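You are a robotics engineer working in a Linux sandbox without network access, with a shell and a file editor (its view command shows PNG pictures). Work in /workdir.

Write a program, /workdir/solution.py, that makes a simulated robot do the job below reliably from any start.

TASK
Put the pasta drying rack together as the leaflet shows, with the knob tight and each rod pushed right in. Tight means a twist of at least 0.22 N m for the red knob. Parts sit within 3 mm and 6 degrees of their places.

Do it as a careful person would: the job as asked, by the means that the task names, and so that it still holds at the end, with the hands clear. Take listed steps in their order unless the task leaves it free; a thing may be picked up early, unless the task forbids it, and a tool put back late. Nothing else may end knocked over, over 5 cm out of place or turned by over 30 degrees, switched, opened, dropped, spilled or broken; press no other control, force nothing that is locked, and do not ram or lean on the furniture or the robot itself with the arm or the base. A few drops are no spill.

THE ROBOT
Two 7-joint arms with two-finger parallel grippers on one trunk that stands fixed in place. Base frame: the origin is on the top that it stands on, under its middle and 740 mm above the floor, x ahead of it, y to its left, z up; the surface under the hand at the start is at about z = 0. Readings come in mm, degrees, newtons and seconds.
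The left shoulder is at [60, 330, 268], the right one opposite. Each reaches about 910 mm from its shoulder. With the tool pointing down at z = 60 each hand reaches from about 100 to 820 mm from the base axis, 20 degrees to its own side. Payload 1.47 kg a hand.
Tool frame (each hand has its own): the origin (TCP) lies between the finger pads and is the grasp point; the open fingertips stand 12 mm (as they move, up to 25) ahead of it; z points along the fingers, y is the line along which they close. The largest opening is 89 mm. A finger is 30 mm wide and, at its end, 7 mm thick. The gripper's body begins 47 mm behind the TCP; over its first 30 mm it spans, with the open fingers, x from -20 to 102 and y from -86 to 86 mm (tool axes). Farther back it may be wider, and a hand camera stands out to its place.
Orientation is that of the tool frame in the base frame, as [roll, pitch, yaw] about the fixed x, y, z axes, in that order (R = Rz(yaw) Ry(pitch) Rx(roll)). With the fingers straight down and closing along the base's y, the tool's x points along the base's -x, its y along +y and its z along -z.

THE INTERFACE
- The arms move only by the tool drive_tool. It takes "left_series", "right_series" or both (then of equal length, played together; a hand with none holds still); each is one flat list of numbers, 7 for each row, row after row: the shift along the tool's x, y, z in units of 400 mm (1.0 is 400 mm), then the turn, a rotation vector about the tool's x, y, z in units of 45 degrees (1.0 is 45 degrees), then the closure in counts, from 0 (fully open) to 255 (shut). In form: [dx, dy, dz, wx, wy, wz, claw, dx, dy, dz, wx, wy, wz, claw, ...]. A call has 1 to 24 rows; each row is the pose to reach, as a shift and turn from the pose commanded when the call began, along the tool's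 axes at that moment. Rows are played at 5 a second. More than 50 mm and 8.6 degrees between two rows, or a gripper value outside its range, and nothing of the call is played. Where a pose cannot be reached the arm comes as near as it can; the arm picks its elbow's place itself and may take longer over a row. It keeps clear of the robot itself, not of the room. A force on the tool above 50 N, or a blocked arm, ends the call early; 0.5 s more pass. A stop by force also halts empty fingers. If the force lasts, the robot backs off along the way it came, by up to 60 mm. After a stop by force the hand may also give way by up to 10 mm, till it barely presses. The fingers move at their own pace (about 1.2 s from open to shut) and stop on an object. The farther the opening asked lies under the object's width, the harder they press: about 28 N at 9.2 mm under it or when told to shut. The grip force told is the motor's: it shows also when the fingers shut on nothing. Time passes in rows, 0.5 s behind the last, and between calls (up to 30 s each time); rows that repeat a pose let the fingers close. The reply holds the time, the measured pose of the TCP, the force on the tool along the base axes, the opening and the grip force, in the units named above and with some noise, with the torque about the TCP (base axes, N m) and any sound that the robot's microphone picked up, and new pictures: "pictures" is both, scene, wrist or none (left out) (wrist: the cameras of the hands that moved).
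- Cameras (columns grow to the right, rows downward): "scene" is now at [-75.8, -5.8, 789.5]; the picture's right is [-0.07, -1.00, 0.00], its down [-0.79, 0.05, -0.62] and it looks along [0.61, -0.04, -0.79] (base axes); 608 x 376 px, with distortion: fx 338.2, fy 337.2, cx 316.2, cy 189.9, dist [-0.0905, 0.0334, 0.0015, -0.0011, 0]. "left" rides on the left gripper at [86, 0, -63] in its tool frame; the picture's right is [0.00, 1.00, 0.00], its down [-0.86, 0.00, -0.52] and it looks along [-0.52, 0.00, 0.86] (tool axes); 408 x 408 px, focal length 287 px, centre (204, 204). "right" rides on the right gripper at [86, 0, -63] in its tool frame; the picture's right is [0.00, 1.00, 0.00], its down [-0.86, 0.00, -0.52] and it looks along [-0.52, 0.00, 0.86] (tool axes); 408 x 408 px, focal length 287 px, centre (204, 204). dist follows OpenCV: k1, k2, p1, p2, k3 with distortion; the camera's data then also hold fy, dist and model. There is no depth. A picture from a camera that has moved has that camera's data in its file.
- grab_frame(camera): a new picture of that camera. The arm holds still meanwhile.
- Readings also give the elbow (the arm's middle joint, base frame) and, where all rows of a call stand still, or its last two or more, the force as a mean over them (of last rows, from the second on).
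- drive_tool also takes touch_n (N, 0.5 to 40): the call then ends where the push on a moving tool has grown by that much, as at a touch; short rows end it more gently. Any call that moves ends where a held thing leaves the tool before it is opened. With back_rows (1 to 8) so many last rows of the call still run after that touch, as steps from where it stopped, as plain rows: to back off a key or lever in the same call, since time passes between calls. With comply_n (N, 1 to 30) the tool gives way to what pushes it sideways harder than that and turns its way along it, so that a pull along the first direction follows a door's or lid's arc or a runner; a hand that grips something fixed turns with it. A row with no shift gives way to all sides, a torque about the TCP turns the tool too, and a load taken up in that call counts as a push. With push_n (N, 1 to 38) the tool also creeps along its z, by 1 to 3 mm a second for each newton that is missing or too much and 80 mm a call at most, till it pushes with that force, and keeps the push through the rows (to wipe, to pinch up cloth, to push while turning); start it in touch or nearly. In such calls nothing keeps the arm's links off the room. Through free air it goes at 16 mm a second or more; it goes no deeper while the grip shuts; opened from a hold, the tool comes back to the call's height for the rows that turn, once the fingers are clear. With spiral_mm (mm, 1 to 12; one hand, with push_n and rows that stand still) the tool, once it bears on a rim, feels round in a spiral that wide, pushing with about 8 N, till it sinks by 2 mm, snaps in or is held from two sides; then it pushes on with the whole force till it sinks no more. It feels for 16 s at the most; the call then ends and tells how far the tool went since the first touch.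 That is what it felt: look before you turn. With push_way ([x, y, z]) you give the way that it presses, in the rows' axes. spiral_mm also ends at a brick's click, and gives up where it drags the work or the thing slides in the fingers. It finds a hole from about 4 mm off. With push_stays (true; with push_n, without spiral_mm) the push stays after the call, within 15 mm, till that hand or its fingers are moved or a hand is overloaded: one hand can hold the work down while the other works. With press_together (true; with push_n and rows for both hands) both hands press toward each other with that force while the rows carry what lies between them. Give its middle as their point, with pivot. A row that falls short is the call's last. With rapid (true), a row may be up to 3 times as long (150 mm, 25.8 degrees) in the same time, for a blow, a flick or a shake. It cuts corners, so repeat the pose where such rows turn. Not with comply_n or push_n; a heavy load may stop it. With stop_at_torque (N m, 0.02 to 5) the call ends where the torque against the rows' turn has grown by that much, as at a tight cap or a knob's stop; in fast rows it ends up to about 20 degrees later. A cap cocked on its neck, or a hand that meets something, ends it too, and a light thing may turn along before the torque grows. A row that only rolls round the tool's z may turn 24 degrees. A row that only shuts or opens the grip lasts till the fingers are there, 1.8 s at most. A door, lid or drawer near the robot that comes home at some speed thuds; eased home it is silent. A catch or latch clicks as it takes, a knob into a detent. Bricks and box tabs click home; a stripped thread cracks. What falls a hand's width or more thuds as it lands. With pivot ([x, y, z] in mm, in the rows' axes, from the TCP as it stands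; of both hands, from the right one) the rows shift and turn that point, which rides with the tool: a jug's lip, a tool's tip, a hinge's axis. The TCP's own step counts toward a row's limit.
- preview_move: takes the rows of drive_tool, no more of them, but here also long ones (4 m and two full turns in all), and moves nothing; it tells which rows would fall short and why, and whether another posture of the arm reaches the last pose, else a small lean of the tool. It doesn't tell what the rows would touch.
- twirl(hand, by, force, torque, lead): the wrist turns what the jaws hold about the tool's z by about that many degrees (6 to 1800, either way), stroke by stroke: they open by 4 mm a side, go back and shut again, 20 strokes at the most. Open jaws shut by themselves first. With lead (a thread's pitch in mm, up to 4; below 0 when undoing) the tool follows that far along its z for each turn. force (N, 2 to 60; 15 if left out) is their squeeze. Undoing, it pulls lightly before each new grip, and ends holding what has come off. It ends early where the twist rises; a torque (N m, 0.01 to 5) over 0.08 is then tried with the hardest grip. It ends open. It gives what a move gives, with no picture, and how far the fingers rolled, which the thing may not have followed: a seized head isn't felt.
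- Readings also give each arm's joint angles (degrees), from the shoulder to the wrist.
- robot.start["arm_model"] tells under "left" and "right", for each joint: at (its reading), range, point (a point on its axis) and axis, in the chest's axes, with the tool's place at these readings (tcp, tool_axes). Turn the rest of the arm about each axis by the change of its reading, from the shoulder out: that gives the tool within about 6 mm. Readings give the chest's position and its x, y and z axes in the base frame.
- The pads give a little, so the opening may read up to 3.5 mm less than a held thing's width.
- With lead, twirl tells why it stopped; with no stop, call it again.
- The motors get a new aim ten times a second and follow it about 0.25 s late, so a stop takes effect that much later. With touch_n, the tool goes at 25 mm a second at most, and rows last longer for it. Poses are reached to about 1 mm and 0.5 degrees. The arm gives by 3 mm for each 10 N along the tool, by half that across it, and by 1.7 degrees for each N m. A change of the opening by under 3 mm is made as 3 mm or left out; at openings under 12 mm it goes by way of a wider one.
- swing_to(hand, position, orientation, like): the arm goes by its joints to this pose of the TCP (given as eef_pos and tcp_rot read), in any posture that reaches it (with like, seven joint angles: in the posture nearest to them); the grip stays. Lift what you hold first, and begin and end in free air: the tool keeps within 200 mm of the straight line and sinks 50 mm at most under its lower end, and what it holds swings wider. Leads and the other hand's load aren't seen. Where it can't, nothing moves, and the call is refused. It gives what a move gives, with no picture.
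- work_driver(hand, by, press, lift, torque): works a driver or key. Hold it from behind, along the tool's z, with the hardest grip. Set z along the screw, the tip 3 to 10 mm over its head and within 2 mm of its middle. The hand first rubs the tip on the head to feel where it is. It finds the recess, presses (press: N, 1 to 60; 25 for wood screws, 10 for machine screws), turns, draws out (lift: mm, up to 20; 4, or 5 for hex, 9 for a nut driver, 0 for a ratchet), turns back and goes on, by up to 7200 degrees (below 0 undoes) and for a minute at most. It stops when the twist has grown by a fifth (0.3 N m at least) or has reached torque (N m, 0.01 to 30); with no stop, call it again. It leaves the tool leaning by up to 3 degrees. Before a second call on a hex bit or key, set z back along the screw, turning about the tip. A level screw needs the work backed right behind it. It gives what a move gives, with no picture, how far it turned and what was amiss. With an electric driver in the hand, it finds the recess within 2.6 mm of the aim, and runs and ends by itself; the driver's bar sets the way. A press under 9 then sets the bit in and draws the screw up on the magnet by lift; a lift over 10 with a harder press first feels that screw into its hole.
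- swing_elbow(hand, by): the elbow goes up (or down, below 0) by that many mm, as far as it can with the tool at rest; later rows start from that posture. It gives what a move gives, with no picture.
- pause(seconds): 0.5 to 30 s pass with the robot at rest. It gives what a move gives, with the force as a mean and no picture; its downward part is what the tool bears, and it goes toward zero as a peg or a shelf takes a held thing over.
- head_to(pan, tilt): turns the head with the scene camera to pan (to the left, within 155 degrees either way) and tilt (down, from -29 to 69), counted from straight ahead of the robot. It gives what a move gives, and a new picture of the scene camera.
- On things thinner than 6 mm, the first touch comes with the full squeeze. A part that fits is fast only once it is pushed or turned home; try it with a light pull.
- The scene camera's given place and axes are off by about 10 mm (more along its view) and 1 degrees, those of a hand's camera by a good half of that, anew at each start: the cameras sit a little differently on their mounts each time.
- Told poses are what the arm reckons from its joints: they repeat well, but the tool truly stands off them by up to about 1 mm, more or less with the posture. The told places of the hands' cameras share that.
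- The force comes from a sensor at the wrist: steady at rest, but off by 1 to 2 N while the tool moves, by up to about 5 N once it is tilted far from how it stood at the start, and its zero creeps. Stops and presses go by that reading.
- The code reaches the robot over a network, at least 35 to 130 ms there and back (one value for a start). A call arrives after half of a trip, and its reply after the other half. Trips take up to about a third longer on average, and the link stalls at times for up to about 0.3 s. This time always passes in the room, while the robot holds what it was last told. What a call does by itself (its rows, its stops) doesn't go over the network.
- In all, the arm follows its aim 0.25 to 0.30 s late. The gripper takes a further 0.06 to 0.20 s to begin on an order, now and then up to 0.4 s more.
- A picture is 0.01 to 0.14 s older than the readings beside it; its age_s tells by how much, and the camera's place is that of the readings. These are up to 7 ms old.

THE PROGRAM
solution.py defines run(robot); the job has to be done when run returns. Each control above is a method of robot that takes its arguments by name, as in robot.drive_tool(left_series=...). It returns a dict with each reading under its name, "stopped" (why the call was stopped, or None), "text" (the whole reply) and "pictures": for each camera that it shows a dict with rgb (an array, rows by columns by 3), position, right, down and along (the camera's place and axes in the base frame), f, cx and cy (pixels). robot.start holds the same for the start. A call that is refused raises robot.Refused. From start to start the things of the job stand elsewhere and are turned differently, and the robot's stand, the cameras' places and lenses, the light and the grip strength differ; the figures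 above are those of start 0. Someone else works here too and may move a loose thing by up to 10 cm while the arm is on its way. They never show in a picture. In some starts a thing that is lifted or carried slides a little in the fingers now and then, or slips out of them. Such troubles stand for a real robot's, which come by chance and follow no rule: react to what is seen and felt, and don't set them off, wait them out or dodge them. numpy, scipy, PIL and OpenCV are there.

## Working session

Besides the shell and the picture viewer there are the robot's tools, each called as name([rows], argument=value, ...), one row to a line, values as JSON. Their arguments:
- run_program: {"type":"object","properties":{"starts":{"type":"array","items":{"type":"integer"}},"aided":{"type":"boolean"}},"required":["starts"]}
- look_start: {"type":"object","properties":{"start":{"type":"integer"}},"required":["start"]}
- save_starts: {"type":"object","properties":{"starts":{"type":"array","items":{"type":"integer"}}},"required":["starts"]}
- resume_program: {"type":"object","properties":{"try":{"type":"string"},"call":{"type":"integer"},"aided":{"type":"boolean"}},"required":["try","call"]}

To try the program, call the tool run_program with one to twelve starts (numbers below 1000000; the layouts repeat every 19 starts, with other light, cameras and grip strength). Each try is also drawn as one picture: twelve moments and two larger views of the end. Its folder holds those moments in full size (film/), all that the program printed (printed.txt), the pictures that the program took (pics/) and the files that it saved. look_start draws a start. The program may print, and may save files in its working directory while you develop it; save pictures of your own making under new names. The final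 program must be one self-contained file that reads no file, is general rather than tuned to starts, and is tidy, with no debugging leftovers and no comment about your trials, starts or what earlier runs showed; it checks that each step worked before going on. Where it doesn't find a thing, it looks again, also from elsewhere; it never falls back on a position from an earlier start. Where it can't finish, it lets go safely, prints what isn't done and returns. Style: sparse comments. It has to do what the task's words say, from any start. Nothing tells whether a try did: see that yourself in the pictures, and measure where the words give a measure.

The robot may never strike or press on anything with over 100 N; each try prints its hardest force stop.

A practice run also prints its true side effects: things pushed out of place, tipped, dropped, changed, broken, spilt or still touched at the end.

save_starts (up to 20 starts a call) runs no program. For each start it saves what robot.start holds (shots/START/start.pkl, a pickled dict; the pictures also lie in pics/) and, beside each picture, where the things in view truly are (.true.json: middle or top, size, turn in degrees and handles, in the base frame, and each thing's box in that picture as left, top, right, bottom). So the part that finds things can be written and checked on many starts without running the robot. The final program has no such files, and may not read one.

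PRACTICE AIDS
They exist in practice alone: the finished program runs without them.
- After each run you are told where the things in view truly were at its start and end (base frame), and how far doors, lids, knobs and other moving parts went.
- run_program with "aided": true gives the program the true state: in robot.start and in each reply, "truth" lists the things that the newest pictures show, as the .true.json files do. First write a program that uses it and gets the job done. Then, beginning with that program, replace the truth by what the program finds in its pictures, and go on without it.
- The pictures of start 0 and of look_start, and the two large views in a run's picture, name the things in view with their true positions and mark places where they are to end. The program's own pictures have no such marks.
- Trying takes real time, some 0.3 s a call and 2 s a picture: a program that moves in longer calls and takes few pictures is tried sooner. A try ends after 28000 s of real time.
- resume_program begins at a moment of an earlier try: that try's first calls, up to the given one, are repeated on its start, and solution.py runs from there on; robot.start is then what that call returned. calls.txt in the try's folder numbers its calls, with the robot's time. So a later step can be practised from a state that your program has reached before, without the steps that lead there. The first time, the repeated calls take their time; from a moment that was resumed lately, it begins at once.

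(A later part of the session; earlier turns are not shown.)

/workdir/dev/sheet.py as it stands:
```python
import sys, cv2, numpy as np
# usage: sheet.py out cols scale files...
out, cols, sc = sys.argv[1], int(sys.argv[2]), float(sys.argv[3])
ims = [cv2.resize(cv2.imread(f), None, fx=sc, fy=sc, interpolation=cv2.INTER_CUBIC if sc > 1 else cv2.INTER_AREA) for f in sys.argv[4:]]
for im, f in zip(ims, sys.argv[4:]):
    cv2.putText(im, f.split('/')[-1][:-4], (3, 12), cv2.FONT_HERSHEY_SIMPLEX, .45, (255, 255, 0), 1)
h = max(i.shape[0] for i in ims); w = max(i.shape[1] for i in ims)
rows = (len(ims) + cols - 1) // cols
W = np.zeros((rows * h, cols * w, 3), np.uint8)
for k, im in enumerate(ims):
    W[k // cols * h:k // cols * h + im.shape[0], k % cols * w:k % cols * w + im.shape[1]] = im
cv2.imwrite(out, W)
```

View /tmp/s.png

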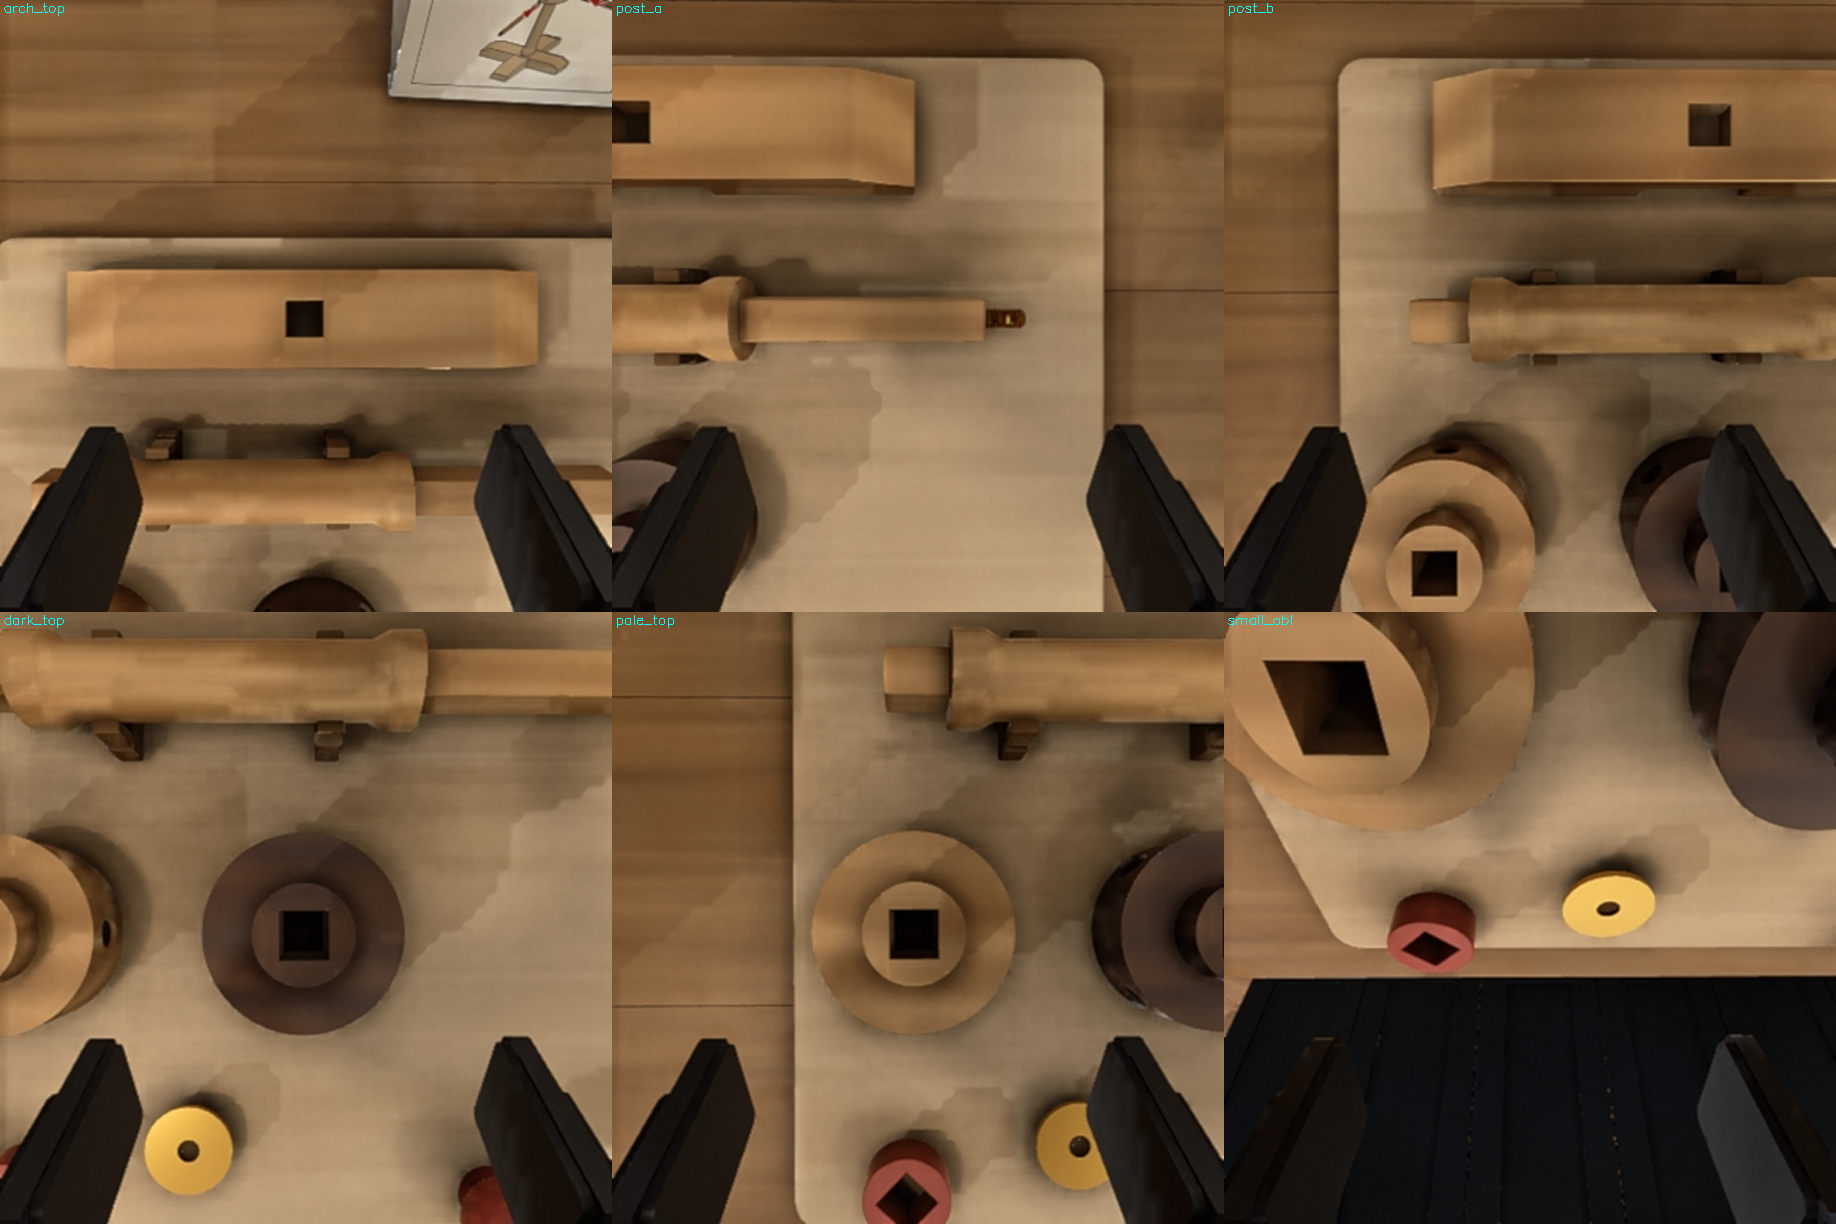

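View /tmp/s2.png

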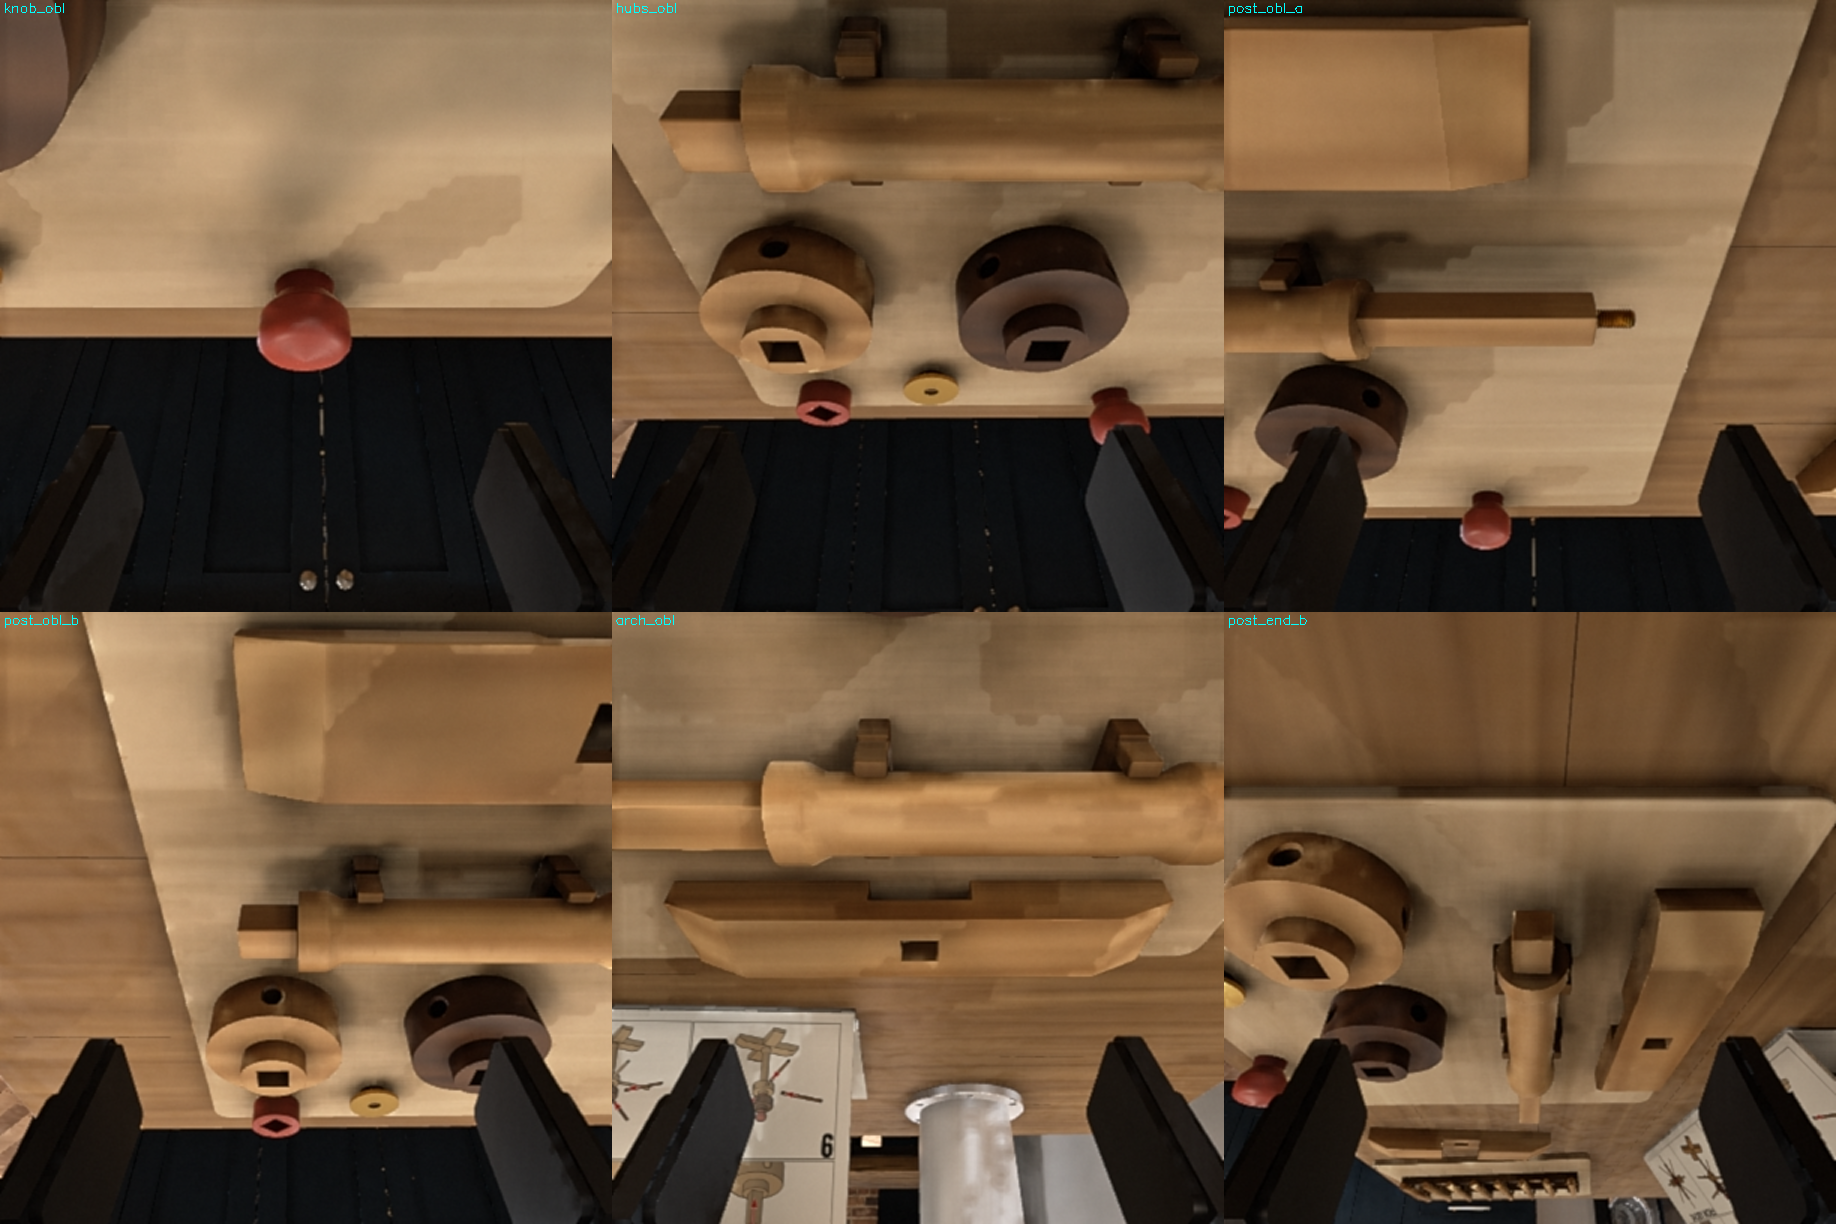

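View /tmp/s3.png

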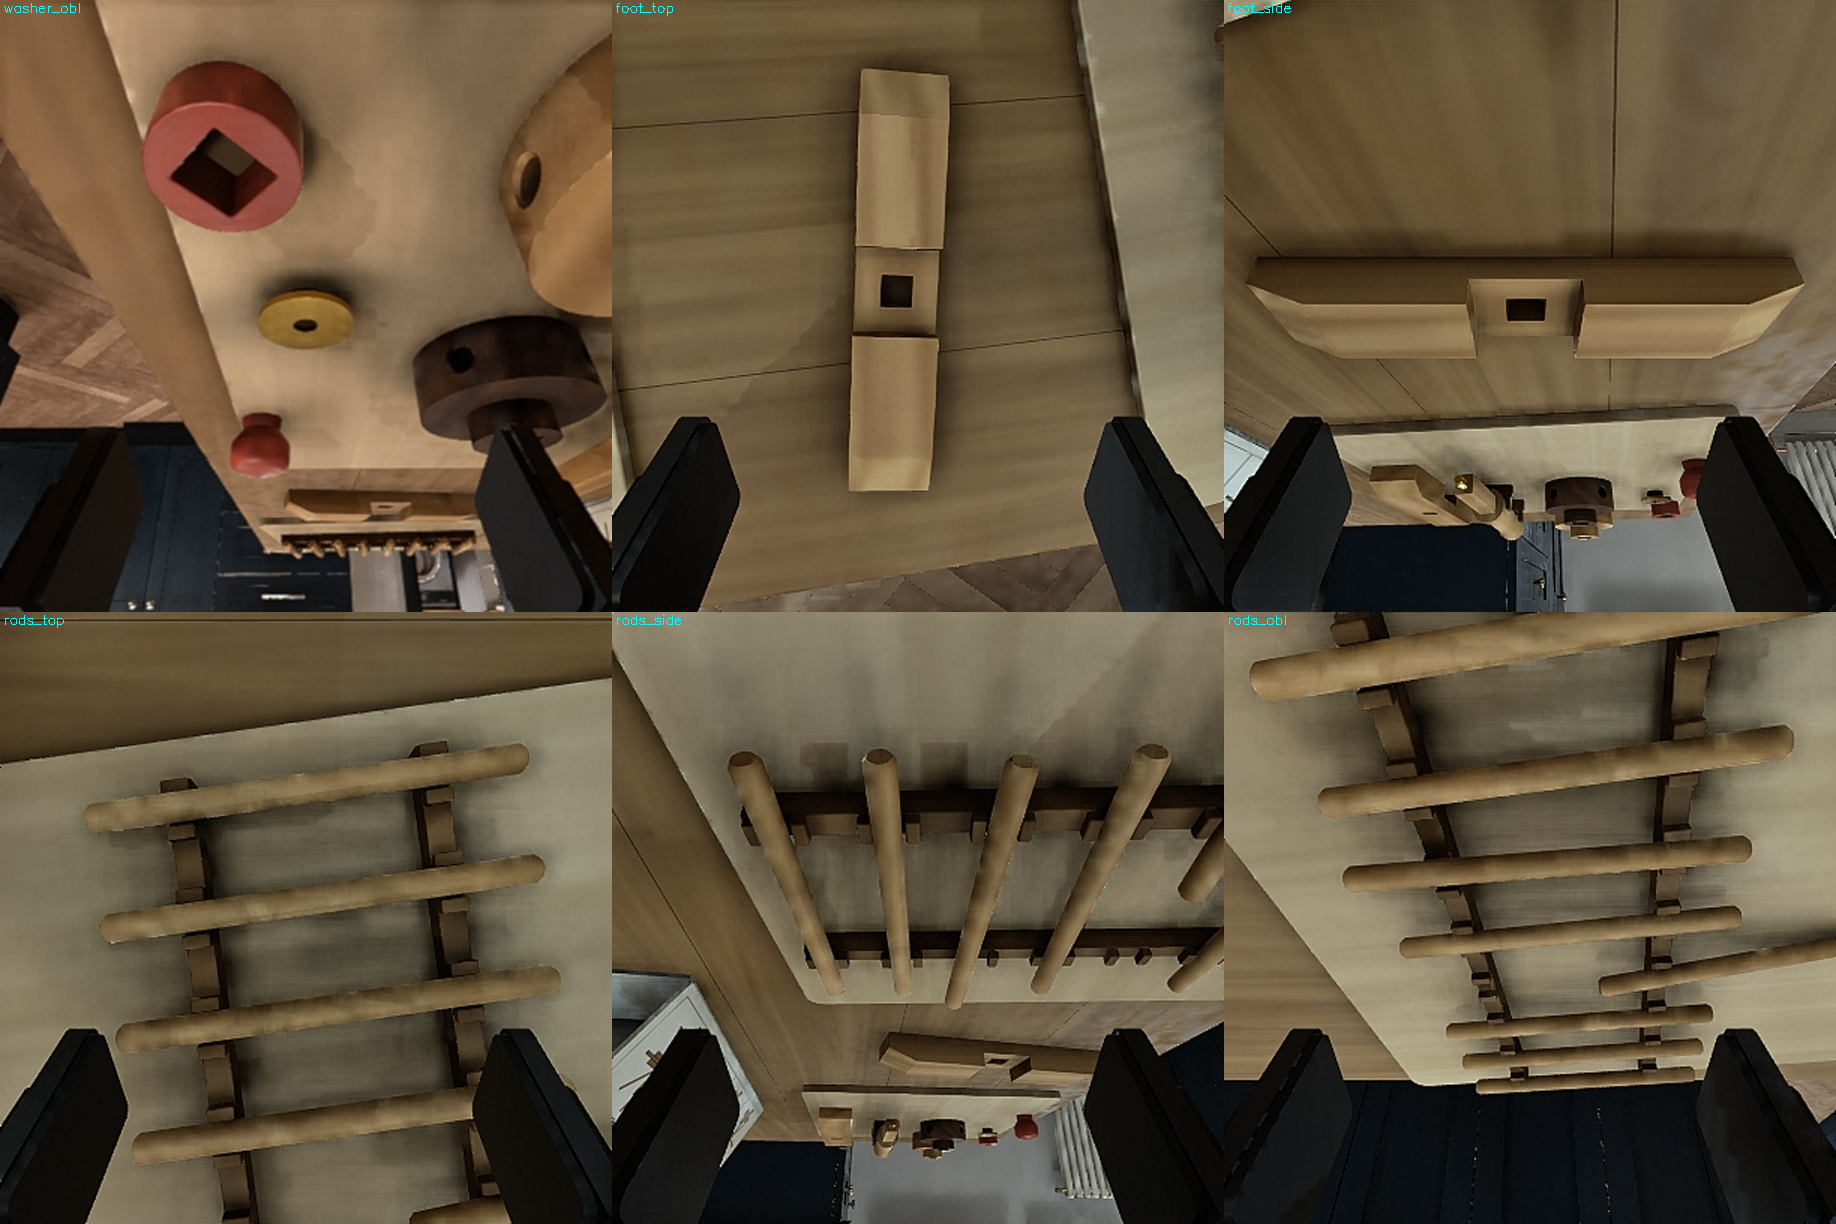

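```bash
cd /workdir
python3 - <<'EOF'
import pickle,glob,numpy as np
from scipy.spatial.transform import Rotation as Rot
np.set_printoptions(precision=2,suppress=True,linewidth=200)
for f in sorted(glob.glob('runs/004_start2/*.pkl')):
    d=pickle.load(open(f,'rb')); p=d['pic']; L=d['last']
    h='left' if 'foot' in f or 'rods' in f else 'right'
    t=np.array(L[h+'_eef_pos']); R=Rot.from_euler('xyz',L[h+'_tcp_rot'],degrees=True).as_matrix()
    C=np.column_stack([p['right'],p['down'],p['along']])
    M=R.T@C
    a=np.radians(31.2)
    N=np.column_stack([[0,1,0],[-np.cos(a),0,-np.sin(a)],[-np.sin(a),0,np.cos(a)]])
    print(f[16:].ljust(16),h,R.T@(p['position']-t),Rot.from_matrix(M@N.T).as_rotvec(degrees=True),p['age_s'])
for i in range(8):
    L=pickle.load(open(f'shots/{i}/start.pkl','rb'))
    for h in['left','right']:
        p=L['pictures'][h]
        t=np.array(L[h+'_eef_pos']); R=Rot.from_euler('xyz',L[h+'_tcp_rot'],degrees=True).as_matrix()
        C=np.column_stack([p['right'],p['down'],p['along']]);M=R.T@C
        print(i,h,R.T@(p['position']-t),Rot.from_matrix(M@N.T).as_rotvec(degrees=True))
print(d['truth'][:2] if isinstance(d['truth'],list) else d['truth'])
EOF
python3 -c "
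import cv2
a=cv2.imread('runs/004_start2/dark_top.png')[170:270,150:260]
b=cv2.imread('runs/004_start2/post_a.png')[165:265,190:300]
c=cv2.imread('runs/004_start2/rods_top.png')[60:160,270:380]
import numpy as np
cv2.imwrite('/tmp/s.png',cv2.resize(np.hstack([a,b,c]),None,fx=5,fy=5,interpolation=cv2.INTER_NEAREST))"
```

```text
arch_obl.pkl     right [ 85.77   0.73 -63.64] [ 0.    0.09 -0.11] 0.097
arch_top.pkl     right [ 86.7   -0.73 -62.95] [-0.03 -0.07 -0.01] 0.097
dark_top.pkl     right [ 86.85  -0.78 -63.49] [-0.03 -0.05 -0.02] 0.096
foot_side.pkl    left [ 85.02   0.7  -63.93] [-0.13  0.11 -0.06] 0.104
foot_top.pkl     left [ 92.59  -4.61 -70.86] [-0.46 -1.31  0.62] 0.081
foot_top2.pkl    left [ 85.88  -0.02 -61.65] [-0.13  0.33 -0.1 ] 0.09
hubs_obl.pkl     right [ 86.46  -1.01 -63.76] [ 0.01 -0.01  0.01] 0.101
knob_obl.pkl     right [ 86.45  -0.53 -63.63] [-0.13 -0.08 -0.1 ] 0.105
pale_top.pkl     right [ 87.07  -0.58 -63.22] [-0.04  0.05 -0.01] 0.088
post_a.pkl       right [ 86.69   0.07 -63.56] [0.08 0.17 0.01] 0.104
post_b.pkl       right [ 86.74  -0.08 -63.64] [ 0.01  0.06 -0.01] 0.086
post_end_b.pkl   right [ 86.61   0.16 -63.48] [ 0.06  0.05 -0.17] 0.103
post_obl_a.pkl   right [ 85.94  -1.66 -63.83] [-0.1   0.02  0.02] 0.088
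post_obl_b.pkl   right [ 86.23  -0.66 -63.41] [ 0.01  0.03 -0.05] 0.102
rods_obl.pkl     left [ 86.26  -0.78 -63.66] [-0.08  0.04 -0.01] 0.08
rods_side.pkl    left [ 85.43  -0.41 -63.3 ] [-0.08  0.09 -0.07] 0.1
rods_top.pkl     left [ 86.31  -0.29 -63.62] [-0.    0.01 -0.02] 0.098
small_obl.pkl    right [ 86.51  -1.01 -63.76] [-0.03  0.03  0.02] 0.11
washer_obl.pkl   right [ 86.5    0.33 -64.12] [ 0.06  0.09 -0.07] 0.107
0 left [ 86.7  -0.3 -63.7] [-0.01  0.03  0.06]
0 right [ 87.   -0.6 -63.7] [0.01 0.   0.04]
1 left [ 86.2   0.7 -63.6] [0.05 0.02 0.08]
1 right [ 86.34   1.08 -63.24] [0.   0.   0.13]
2 left [ 86.4  -0.3 -63.6] [-0.03  0.02 -0.07]
2 right [ 86.61  -0.66 -63.25] [-0.02 -0.02 -0.08]
3 left [ 86.5    0.45 -63.5 ] [0.03 0.07 0.07]
3 right [ 86.39   0.8  -63.25] [0.03 0.09 0.02]
4 left [ 85.9   -0.25 -63.9 ] [ 0.01  0.13 -0.08]
4 right [ 85.4    0.15 -63.5 ] [-0.02  0.08  0.01]
5 left [ 85.8    0.65 -63.5 ] [0.07 0.04 0.03]
5 right [ 85.59   0.8  -63.65] [ 0.05  0.07 -0.01]
6 left [ 86.5    0.15 -63.5 ] [0.01 0.11 0.06]
6 right [ 86.6   -0.25 -63.4 ] [0.04 0.06 0.01]
7 left [ 86.2  -0.5 -63.5] [-0.05  0.05  0.04]
7 right [ 86.4  -0.5 -63.4] [-0.02  0.04  0.1 ]
[{'name': 'notched foot', 'centre': [548.0, 68.0, 12.0], 'size': [220.0, 44.0, 24.0], 'yaw': -8.0, 'tilt': 0, 'foot_top_z': [0.0, 24.0]}, {'name': 'arched foot', 'centre': [388.0, -280.0, 22.0], 'size': [220.0, 44.0, 24.0], 'yaw': 90.0, 'tilt': 0, 'foot_top_z': [10.0, 34.0]}]
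```

View /tmp/s.png

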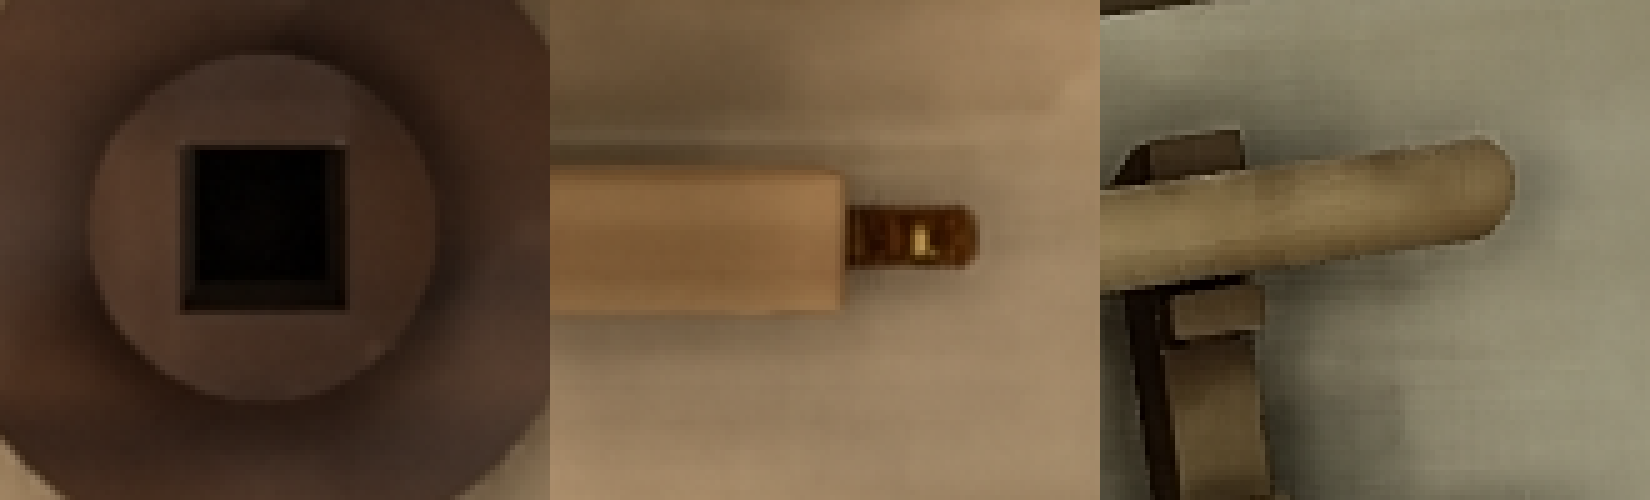

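```bash
mkdir -p /workdir/src && cd /workdir && cat > src/a_geom.py <<'EOF'
"""Assembles the pasta drying rack: feet, post, hubs, collar, washer, knob, then eight rods."""
import cv2
import numpy as np
from scipy.spatial import cKDTree
from scipy.spatial.transform import Rotation

EX, EY, EZ = np.eye(3)
HANDS = ('left', 'right')


class Failed(Exception):
    """A step could not be done."""


# ---------------------------------------------------------------- poses (4 x 4, mm and degrees)

def unit(v):
    return np.asarray(v, float) / np.linalg.norm(v)


def shift(x=0.0, y=0.0, z=0.0):
    T = np.eye(4)
    T[:3, 3] = x, y, z
    return T


def turn(axis, angle):
    T = np.eye(4)
    T[:3, :3] = cv2.Rodrigues(np.radians(angle) * np.asarray(axis, float))[0]
    return T


def pose(R, p):
    T = np.eye(4)
    T[:3, :3], T[:3, 3] = R, p
    return T


def inv(T):
    return pose(T[:3, :3].T, -T[:3, :3].T @ T[:3, 3])


def apply(T, points):
    return np.asarray(points, float) @ T[:3, :3].T + T[:3, 3]


def rotvec(R):
    return Rotation.from_matrix(R[:3, :3]).as_rotvec(degrees=True)


def nudge(T, d):
    """T shifted by d[:3] and turned about its own origin by d[3:], in the outer axes."""
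    return pose(turn(d[3:], 1)[:3, :3] @ T[:3, :3], T[:3, 3] + d[:3])


def gap(A, B):
    """The nudge that takes B to A."""
    return np.r_[A[:3, 3] - B[:3, 3], rotvec(A[:3, :3] @ B[:3, :3].T)]


def apart(A, B):
    d = gap(A, B)
    return np.linalg.norm(d[:3]), np.linalg.norm(d[3:])


def between(A, B, s):
    return nudge(A, s * gap(B, A))


def heading(v):
    return np.degrees(np.arctan2(v[1], v[0]))


def lean(T):
    return np.degrees(np.arccos(np.clip(T[2, 2], -1, 1)))


def wrap(angle, period=360):
    return (angle + period / 2) % period - period / 2


def upright(x, y, z, yaw=0.0):
    return shift(x, y, z) @ turn(EZ, yaw)


EOF
cat > dev/eng.py <<'EOF'
import sys; sys.path.insert(0,'/workdir/src')
from a_geom import *

class Shape:
    def __init__(s):
        s.edges = []; s.cones = []; s.solids = []
    def line(s, a, b, w=1., n=None):
        a, b = np.array(a, float), np.array(b, float)
        L = np.linalg.norm(b - a)
        n = n or max(3, int(round(L / 4)))
        t = (np.arange(n) + .5) / n
        if L < 30: t = .15 + .7 * t
        s.edges.append((a + t[:, None] * (b - a), np.tile((b - a) / L, (n, 1)), np.full(n, w)))
    def ring(s, r, T, w=1., n=32):
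        a = np.arange(n) * 2 * np.pi / n
        P = np.c_[np.cos(a), np.sin(a), 0 * a]
        s.edges.append((apply(T, P * r), np.cross(EZ, P) @ T[:3, :3].T, np.full(n, w)))
    def square(s, h, z, w=1.):
        c = [(h, h, z), (-h, h, z), (-h, -h, z), (h, -h, z)]
        for i in range(4): s.line(c[i - 1], c[i], w, 8)
    def prism(s, poly, half):
        poly = np.array(poly, float); e = np.roll(poly, -1, 0) - poly
        n = np.c_[e[:, 1], -e[:, 0]]; n /= np.linalg.norm(n, axis=1)[:, None]
        d = (n * poly).sum(1)
        if (n @ poly.mean(0) - d).max() > 0: n, d = -n, -d
        s.solids.append(np.r_[np.c_[n[:, 0], 0 * d, n[:, 1], d], [[0, 1, 0, half], [0, -1, 0, half]]])
    def drum(s, r0, z0, r1, z1, w=1., n=6):
        a = np.arange(20) * np.pi / 10; k = (r1 - r0) / (z1 - z0); q = np.hypot(1, k)
        s.solids.append(np.r_[np.c_[np.cos(a), np.sin(a), -k + 0 * a, r0 * .99 - k * z0 + 0 * a] / q, [[0, 0, 1, z1], [0, 0, -1, -z0]]])
        if w: s.cones.append((r0, z0, r1, z1, w, n))
    def samples(s, eye):
        E = list(s.edges)
        for r0, z0, r1, z1, w, n in s.cones:
            k = (r1 - r0) / (z1 - z0)
            c = (r0 + k * (eye[2] - z0)) / np.hypot(eye[0], eye[1])
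            ok = abs(c) < 1
            t = (np.arange(n) + .5) / n
            for sg in (1, -1):
                a = np.arctan2(eye[1], eye[0]) + sg * np.arccos(np.clip(c, -1, 1))
                A = np.array([r0 * np.cos(a), r0 * np.sin(a), z0]); B = np.array([r1 * np.cos(a), r1 * np.sin(a), z1])
                E.append((A + t[:, None] * (B - A), np.tile(unit(B - A), (n, 1)), np.full(n, w * ok)))
        P, D, W = (np.concatenate(x) for x in zip(*E))
        return P, D, W, np.concatenate([np.full(len(e[2]), i) for i, e in enumerate(E)])
    def hides(s, P, eye, eps=.3):
        hid = np.zeros(len(P), bool)
        for S in s.solids:
            a = P @ S[:, :3].T - S[:, 3] + eps; b = S[:, :3] @ eye - S[:, 3] + eps
            t = a / (a - b + 1e-12)
            lo = np.where(a > 0, np.where(b > 0, 2, t), 0).max(1); hi = np.where((a <= 0) & (b > 0), t, 1).min(1)
            hid |= lo < hi
        return hid

class View:
    def __init__(s, pic, T=None):
        s.rgb = np.asarray(pic['rgb']); im = cv2.GaussianBlur(s.rgb.astype(np.float32), (0, 0), .6)
        s.gx = cv2.Scharr(im, -1, 1, 0) / 32; s.gy = cv2.Scharr(im, -1, 0, 1) / 32
        s.lum = cv2.GaussianBlur(im.mean(2), (0, 0), 1.5)
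        C = Rotation.from_matrix(np.column_stack([pic['right'], pic['down'], pic['along']])).as_matrix()
        s.told = pose(C, pic['position']) if T is None else T
        s.T = s.told; s.f = pic['f']; s.c = np.array([pic['cx'], pic['cy']]) - .5; s.k1 = 0
    def project(s, P):
        Q = apply(inv(s.T), P); x = Q[:, :2] / np.maximum(Q[:, 2:], 1)
        return s.c + s.f * x * (1 + s.k1 * (x ** 2).sum(1, keepdims=True))
    def seek(s, uv, t, reach):
        n = np.c_[-t[:, 1], t[:, 0]]
        d = np.arange(-reach - .5, reach + .6, .5)
        gn = gt = 0
        for a in (-1.2, 0, 1.2):
            m = (uv[:, None] + a * t[:, None] + d[None, :, None] * n[:, None]).astype(np.float32)
            gx = cv2.remap(s.gx, m, None, cv2.INTER_CUBIC); gy = cv2.remap(s.gy, m, None, cv2.INTER_CUBIC)
            gn = gn + gx * n[:, 0, None, None] + gy * n[:, 1, None, None]; gt = gt + gx * t[:, 0, None, None] + gy * t[:, 1, None, None]
        mag = np.linalg.norm(gn, axis=2) / 3; side = np.linalg.norm(gt, axis=2) / 3
        lum = cv2.remap(s.lum, uv[:, None].astype(np.float32), None, cv2.INTER_LINEAR)
        rel = np.maximum(mag - side, 0) / (lum + 30)
        q = rel ** 2 / (rel ** 2 + .035 ** 2)
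        peak = (mag[:, 1:-1] >= mag[:, :-2]) & (mag[:, 1:-1] > mag[:, 2:])
        sc = peak * (q * rel ** .3)[:, 1:-1] * np.exp(-.5 * (d[1:-1] / (.7 * reach)) ** 2)
        j = sc.argmax(1) + 1; i = np.arange(len(j))
        a, b, c = mag[i, j - 1], mag[i, j], mag[i, j + 1]
        return d[j] + .25 * (a - c) / np.minimum(a - 2 * b + c, -1e-6), q[i, j] * (sc.max(1) > 0), n

def foot(notch_up, g):
    s = Shape(); n = g['notch']; e = g['end']; sl = g['slope']
    if notch_up:
        poly = [(-110, 0), (110, 0), (110, e), (sl, 24), (n, 24), (n, 12), (-n, 12), (-n, 24), (-sl, 24), (-110, e)]
    else:
        poly = [(-110, 0), (-n, 0), (-n, 12), (n, 12), (n, 0), (110, 0), (110, e), (sl, 24), (-sl, 24), (-110, e)]
    for i in range(10):
        (x0, z0), (x1, z1) = poly[i - 1], poly[i]
        for y in (-22, 22): s.line((x0, y, z0), (x1, y, z1), .3 if z0 == z1 == 0 else 1, max(3, int(round(np.hypot(x1 - x0, z1 - z0) / 20) * 5)))
        s.line((x1, -22, z1), (x1, 22, z1), .3 if z1 == 0 or abs(x1) == sl else 1)
    s.square(g['fhole'], 12 if notch_up else 24)
    for k in (1, -1): s.prism([(k * n, 0), (k * 110, 0), (k * 110, e), (k * sl, 24), (k * n, 24)], 22)
    z = 0 if notch_up else 12
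    s.prism([(-n - 2, z), (n + 2, z), (n + 2, z + 12), (-n - 2, z + 12)], 22)
    return s
def hub(a0, g):
    s = Shape(); h = g['hubh']; H = g['hubH']; R = g['hubR']; r = g['boss']
    s.ring(R, shift(), .3, 48); s.ring(R, shift(z=h), 1, 48); s.ring(r, shift(z=h), .3); s.ring(r, shift(z=H))
    s.square(g['hhole'], H); s.drum(R, 0, R, h); s.drum(r, h - 1, r, H, n=3)
    for k in range(4): s.ring(g['bore'], turn(EZ, a0 + 90 * k) @ shift(R - .2, 0, g['borez']) @ turn(EY, 90), 1, 12)
    return s
def collar(g):
    s = Shape(); r = g['colR']; h = g['colH']
    s.ring(r, shift(), .3); s.ring(r, shift(z=h)); s.square(g['chole'], h); s.drum(r, 0, r, h, n=4); return s
def washer(g):
    s = Shape(); r = g['wR']; h = g['wH']
    s.ring(r, shift()); s.ring(r, shift(z=h)); s.ring(g['wr'], shift(z=h), 1, 16); s.drum(r, 0, r, h, 0); return s
def post(g):
    s = Shape(); t = g['tenon']; z1 = g['z1']; z2 = g['z2']; z3 = g['z3']; z4 = g['z4']; q = g['shaft']; R = g['flare']; r = g['neck']
    for h, a, b, n in ((t, 0, z1, 5), (q, z2, z3, 20)):
        for x, y in ((h, h), (-h, h), (-h, -h), (h, -h)): s.line((x, y, a), (x, y, b), 1, n)
        s.prism([(-h, a - (a > 0)), (h, a - (a > 0)), (h, b + (a == 0)), (-h, b + (a == 0))], h)
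    s.square(t, 0); s.square(q, z3)
    s.ring(R, shift(z=z1)); s.ring(R, shift(z=z2))
    s.drum(R, z1, R, z1 + 9, n=3); s.drum(R, z2 - 9, R, z2, n=3); s.drum(r, z1 + 20, r, z2 - 20, n=20)
    s.drum(R, z1 + 8, r, z1 + 18, 0); s.drum(r, z2 - 18, R, z2 - 8, 0); s.drum(r, z1 + 2, r, z2 - 2, 0)
    s.drum(g['stud'], z3, g['stud'], z4 - 1.5, n=4); s.ring(g['stud'] - 1, shift(z=z4), 1, 12)
    return s
def rod(g):
    s = Shape(); r = g['rodR']; L = g['rodL']
    s.drum(r, -L + 3, r, L - 3, n=30)
    for k in (1, -1): s.ring(g['rodr'], shift(z=k * L), 1, 12)
    s.drum(g['rodr'], -L, r, -L + 3, 0); s.drum(r, L - 3, g['rodr'], L, 0)
    return s
EOF
cat > dev/measure.py <<'EOF'
from eng import *
import pickle, glob
from scipy.optimize import least_squares
np.set_printoptions(precision=2, suppress=True, linewidth=200)
G = dict(notch=22.4, end=14, slope=80, fhole=8.3, hubh=26, hubH=38, hubR=36, boss=17, hhole=8.3, bore=5.2, borez=13, colR=17, colH=16, chole=8.3,
         wR=16, wH=2.4, wr=3.7, tenon=8, shaft=8, z1=22, z2=157, z3=253, z4=267, flare=16, neck=14, stud=3, rodR=5, rodL=75, rodr=3.5)
MAKE = dict(arch=lambda g: foot(False, g), foot=lambda g: foot(True, g), pale=lambda g: hub(0, g), dark=lambda g: hub(45, g), collar=collar, washer=washer, post=post, rod=rod)
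B = dict(arch=upright(388, -280, 10, 90), pale=upright(553, -385, 10, 90), dark=upright(553, -275, 10, 90), collar=upright(656, -388, 10, 136), washer=upright(638, -320, 18),
         post=shift(464, -394.5, 35) @ turn(EX, -90))
a = np.radians(31.2)
N = pose(np.column_stack([[0, 1, 0], [-np.cos(a), 0, -np.sin(a)], [-np.sin(a), 0, np.cos(a)]]), [86.2, 0, -63.5])
use_tcp = sys.argv[1] == 'tcp'
V = []
for f in sorted(glob.glob('/workdir/runs/004_start2/*.pkl')):
    if 'foot' in f or 'rods' in f: continue
    d = pickle.load(open(f, 'rb')); L = d['last']
    T = pose(Rotation.from_euler('xyz', L['right_tcp_rot'], degrees=True).as_matrix(), L['right_eef_pos'])
    v = View(d['pic'], T @ N if use_tcp else None); v.name = f.split('/')[-1][:-4]; V.append(v)
fing = np.zeros((408, 408), np.uint8)
cv2.fillPoly(fing, [np.array([[54, 280], [80, 280], [100, 330], [74, 408], [0, 408], [0, 372]]), np.array([[330, 278], [356, 278], [408, 368], [408, 408], [340, 408], [312, 330]])], 1)
names = list(B); keys = [k for k in G if k not in ('rodR', 'rodL', 'rodr')]
nb = 6 * len(names)
x = np.zeros(8 + nb + len(keys) + 6 * len(V))
def unpack(x):
    g = dict(G); g.update({k: G[k] + x[8 + nb + i] for i, k in enumerate(keys)})
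    Ts = {n: nudge(B[n], x[8 + 6 * i:14 + 6 * i]) for i, n in enumerate(names)}
    M = nudge(np.eye(4), x[:6])
    for j, v in enumerate(V):
        v.T = v.told @ M @ nudge(np.eye(4), x[8 + nb + len(keys) + 6 * j:][:6]); v.f = 287.1 + x[6]; v.k1 = x[7] / 100
    return {n: MAKE[n](g) for n in names}, Ts, g
def match(x, reach):
    S, Ts, g = unpack(x); obs = []
    for v in V:
        for n in names:
            eye = apply(inv(Ts[n]), v.T[:3, 3]); P, D, W, I = S[n].samples(eye); P = apply(Ts[n], P); D = D @ Ts[n][:3, :3].T
            uv = v.project(P); t = v.project(P + .1 * D) - uv; ln = np.linalg.norm(t, axis=1); t /= ln[:, None] + 1e-9
            ok = (W > 0) & (uv > 3).all(1) & (uv < 404).all(1) & (apply(inv(v.T), P)[:, 2] > 30) & (ln > .02)
            for m in names: ok &= ~S[m].hides(apply(inv(Ts[m]), P), apply(inv(Ts[m]), v.T[:3, 3]))
            i = np.flatnonzero(ok); i = i[fing[uv[i, 1].astype(int), uv[i, 0].astype(int)] == 0]
            if len(i) < 3: continue
            dd = uv[i][:, None] - uv[i][None]; nn = np.c_[-t[i, 1], t[i, 0]]
            clash = (abs((dd * nn[:, None]).sum(2)) < 2.5) & (abs((dd * t[i][:, None]).sum(2)) < 4) & (abs(t[i] @ t[i].T) > .9) & (I[i][:, None] != I[i][None])
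            i = i[~clash.any(1)]
            if len(i) < 3: continue
            off, q, nn = v.seek(uv[i], t[i], reach)
            obs.append((v, n, i, uv[i] + off[:, None] * nn, nn, np.sqrt(q * W[i]), eye))
    return obs
sig = np.r_[[8] * 3, [1] * 3, 3, 1, [5, 5, 2, .3, .3, .3] * len(names), [.05 if k in ('hubR',) else 2 for k in keys], ([SV := float(sys.argv[2])] * 3 + [SV / 8] * 3) * len(V)]
for i, n in enumerate(names): sig[8 + 6 * i + 5] = 2
def res(x, obs, raw=False):
    S, Ts, g = unpack(x); out = []
    for v, n, i, tg, nn, w, eye in obs:
        P = apply(Ts[n], S[n].samples(eye)[0][i]); out.append(((v.project(P) - tg) * nn).sum(1) * (1 if raw else w))
    return np.concatenate(out)
def draw(obs, x):
    S, Ts, g = unpack(x)
    for v in V:
        im = cv2.resize(v.rgb[..., ::-1], None, fx=3, fy=3, interpolation=cv2.INTER_CUBIC)
        for vv, n, i, tg, nn, w, eye in obs:
            if vv is v:
                uv = v.project(apply(Ts[n], S[n].samples(eye)[0][i]))
                for a, b in zip(uv, tg):
                    cv2.line(im, tuple(np.round(a * 3 + 1).astype(int)), tuple(np.round(b * 3 + 1).astype(int)), (0, 0, 255)); cv2.circle(im, tuple(np.round(a * 3 + 1).astype(int)), 1, (0, 255, 0), -1)
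        cv2.imwrite(f'/tmp/m_{v.name}.png', im)
for it, (reach, c) in enumerate([(14, 6), (12, 4), (8, 3), (6, 2), (4, 1), (4, 1), (3, .7), (2, .5), (2, .4), (2, .4)]):
    obs = match(x, reach)
    free = np.arange(6) if it < 2 else np.arange(8 + nb) if it < 4 else np.arange(len(x))
    r = res(x, obs); J = np.array([(res(x + 1e-3 * np.eye(len(x))[k], obs) - r) / 1e-3 for k in free]).T
    d = np.zeros(len(free))
    for _ in range(8):
        w = 1 / (1 + ((r + J @ d) / c) ** 2) / c ** 2
        H = J.T @ (J * w[:, None]) + np.diag(1 / sig[free] ** 2)
        d = -np.linalg.solve(H, J.T @ (w * r) + x[free] / sig[free] ** 2)
    x[free] += d
    rr = res(x, obs, True); print(it, len(r), np.median(abs(rr)).round(3), x[:8])
draw(obs, x)
S, Ts, g = unpack(x); sd = np.sqrt(np.diag(np.linalg.inv(H)))
print({k: round(float(g[k]), 2) for k in keys})
for i, n in enumerate(names): print(n, x[8 + 6 * i:14 + 6 * i])
pv = x[8 + nb + len(keys):].reshape(-1, 6); print('per-view rms', pv.std(0))
EOF
cd dev && time python3 measure.py cam 0.5 && python3 measure.py tcp 0.5 | tail -9
```

```text
0 4577 2.616 [ 0.52 -3.4   0.18  0.1   0.09  0.06  0.    0.  ]
1 4579 1.136 [ 0.03 -5.76 -0.2  -0.24  0.29  0.18  0.    0.  ]
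2 4559 0.68 [-1.57 -6.07 -1.99 -0.24  0.53  0.25  1.09  0.23]
3 4573 0.626 [-1.84 -6.28 -2.06 -0.25  0.58  0.26  1.02  0.31]Traceback (most recent call last):
  File "/workdir/dev/measure.py", line 75, in <module>
    rr = res(x, obs, True); print(it, len(r), np.median(abs(rr)).round(3), x[:8])
  File "/workdir/dev/measure.py", line 53, in res
    P = apply(Ts[n], S[n].samples(eye)[0][i]); out.append(((v.project(P) - tg) * nn).sum(1) * (1 if raw else w))
                     ~~~~~~~~~~~~~~~~~~~~^^^
IndexError: index 382 is out of bounds for axis 0 with size 382

real	0m3.916s
user	0m4.206s
sys	0m0.128s
```

```bash
cd /workdir/dev && sed -i 's|n = n or max(3, int(round(L / 4)))|n = n or 10|; s|max(3, int(round(np.hypot(x1 - x0, z1 - z0) / 20) \* 5)))|4 if np.hypot(x1 - x0, z1 - z0) < 20 else 10 if abs(x1 - x0) < 50 else 20)|; s|if L < 30: t|if L < 24: t|' eng.py && time python3 measure.py cam 0.5 | tail -10 && python3 measure.py tcp 0.5 | tail -9 && python3 sheet.py /tmp/s.png 2 0.75 /tmp/m_hubs_obl.png /tmp/m_post_obl_a.png /tmp/m_arch_obl.png /tmp/m_washer_obl.png
```

```text
8 4337 0.185 [-1.83 -5.49 -2.06 -0.04  0.65  0.22  0.35 -0.16]
9 4337 0.185 [-1.83 -5.49 -2.06 -0.04  0.65  0.22  0.36 -0.16]
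{'notch': 22.94, 'end': 13.88, 'slope': 84.94, 'fhole': 8.21, 'hubh': 25.76, 'hubH': 37.84, 'hubR': 36.05, 'boss': 17.04, 'hhole': 8.08, 'bore': 5.12, 'borez': 13.9, 'colR': 16.75, 'colH': 15.4, 'chole': 8.35, 'wR': 17.04, 'wH': 2.53, 'wr': 4.1, 'tenon': 7.62, 'shaft': 7.64, 'z1': 22.74, 'z2': 160.19, 'z3': 251.28, 'z4': 267.52, 'flare': 15.99, 'neck': 13.12, 'stud': 3.53}
arch [-0.97 -1.    0.57 -0.06  0.35 -0.05]
pale [-0.43 -1.43  0.97  0.   -0.13  0.1 ]
dark [-0.35 -1.21  0.81 -0.03 -0.02 -0.14]
collar [-0.27 -1.56  0.99  0.12 -0.1  -0.5 ]
washer [-0.27 -1.47  0.57  0.01 -0.    0.  ]
post [-1.27 -1.63  0.82 -0.02  2.03 -0.1 ]
per-view rms [0.34 0.23 0.59 0.04 0.04 0.02]
9 4329 0.183 [-1.82 -5.66 -1.77  0.05  0.66  0.2   0.5  -0.15]
{'notch': 22.95, 'end': 13.91, 'slope': 84.96, 'fhole': 8.21, 'hubh': 25.75, 'hubH': 37.83, 'hubR': 36.05, 'boss': 17.04, 'hhole': 8.07, 'bore': 5.12, 'borez': 13.89, 'colR': 16.73, 'colH': 15.39, 'chole': 8.34, 'wR': 17.02, 'wH': 2.53, 'wr': 4.1, 'tenon': 7.63, 'shaft': 7.64, 'z1': 22.72, 'z2': 160.18, 'z3': 251.28, 'z4': 267.54, 'flare': 15.99, 'neck': 13.12, 'stud': 3.53}
arch [-0.8  -0.33  0.07 -0.1   0.38 -0.05]
pale [-0.28 -0.77  0.38 -0.01 -0.07  0.09]
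dark [-0.2  -0.58  0.17 -0.06  0.04 -0.16]
collar [-0.17 -0.88  0.29  0.12 -0.05 -0.5 ]
washer [-0.16 -0.82 -0.13  0.01  0.05  0.  ]
post [-1.11 -0.97  0.37 -0.06  2.03 -0.11]
per-view rms [0.3  0.29 0.53 0.05 0.03 0.03]
real	0m11.947s
user	0m13.011s
sys	0m0.090s
```

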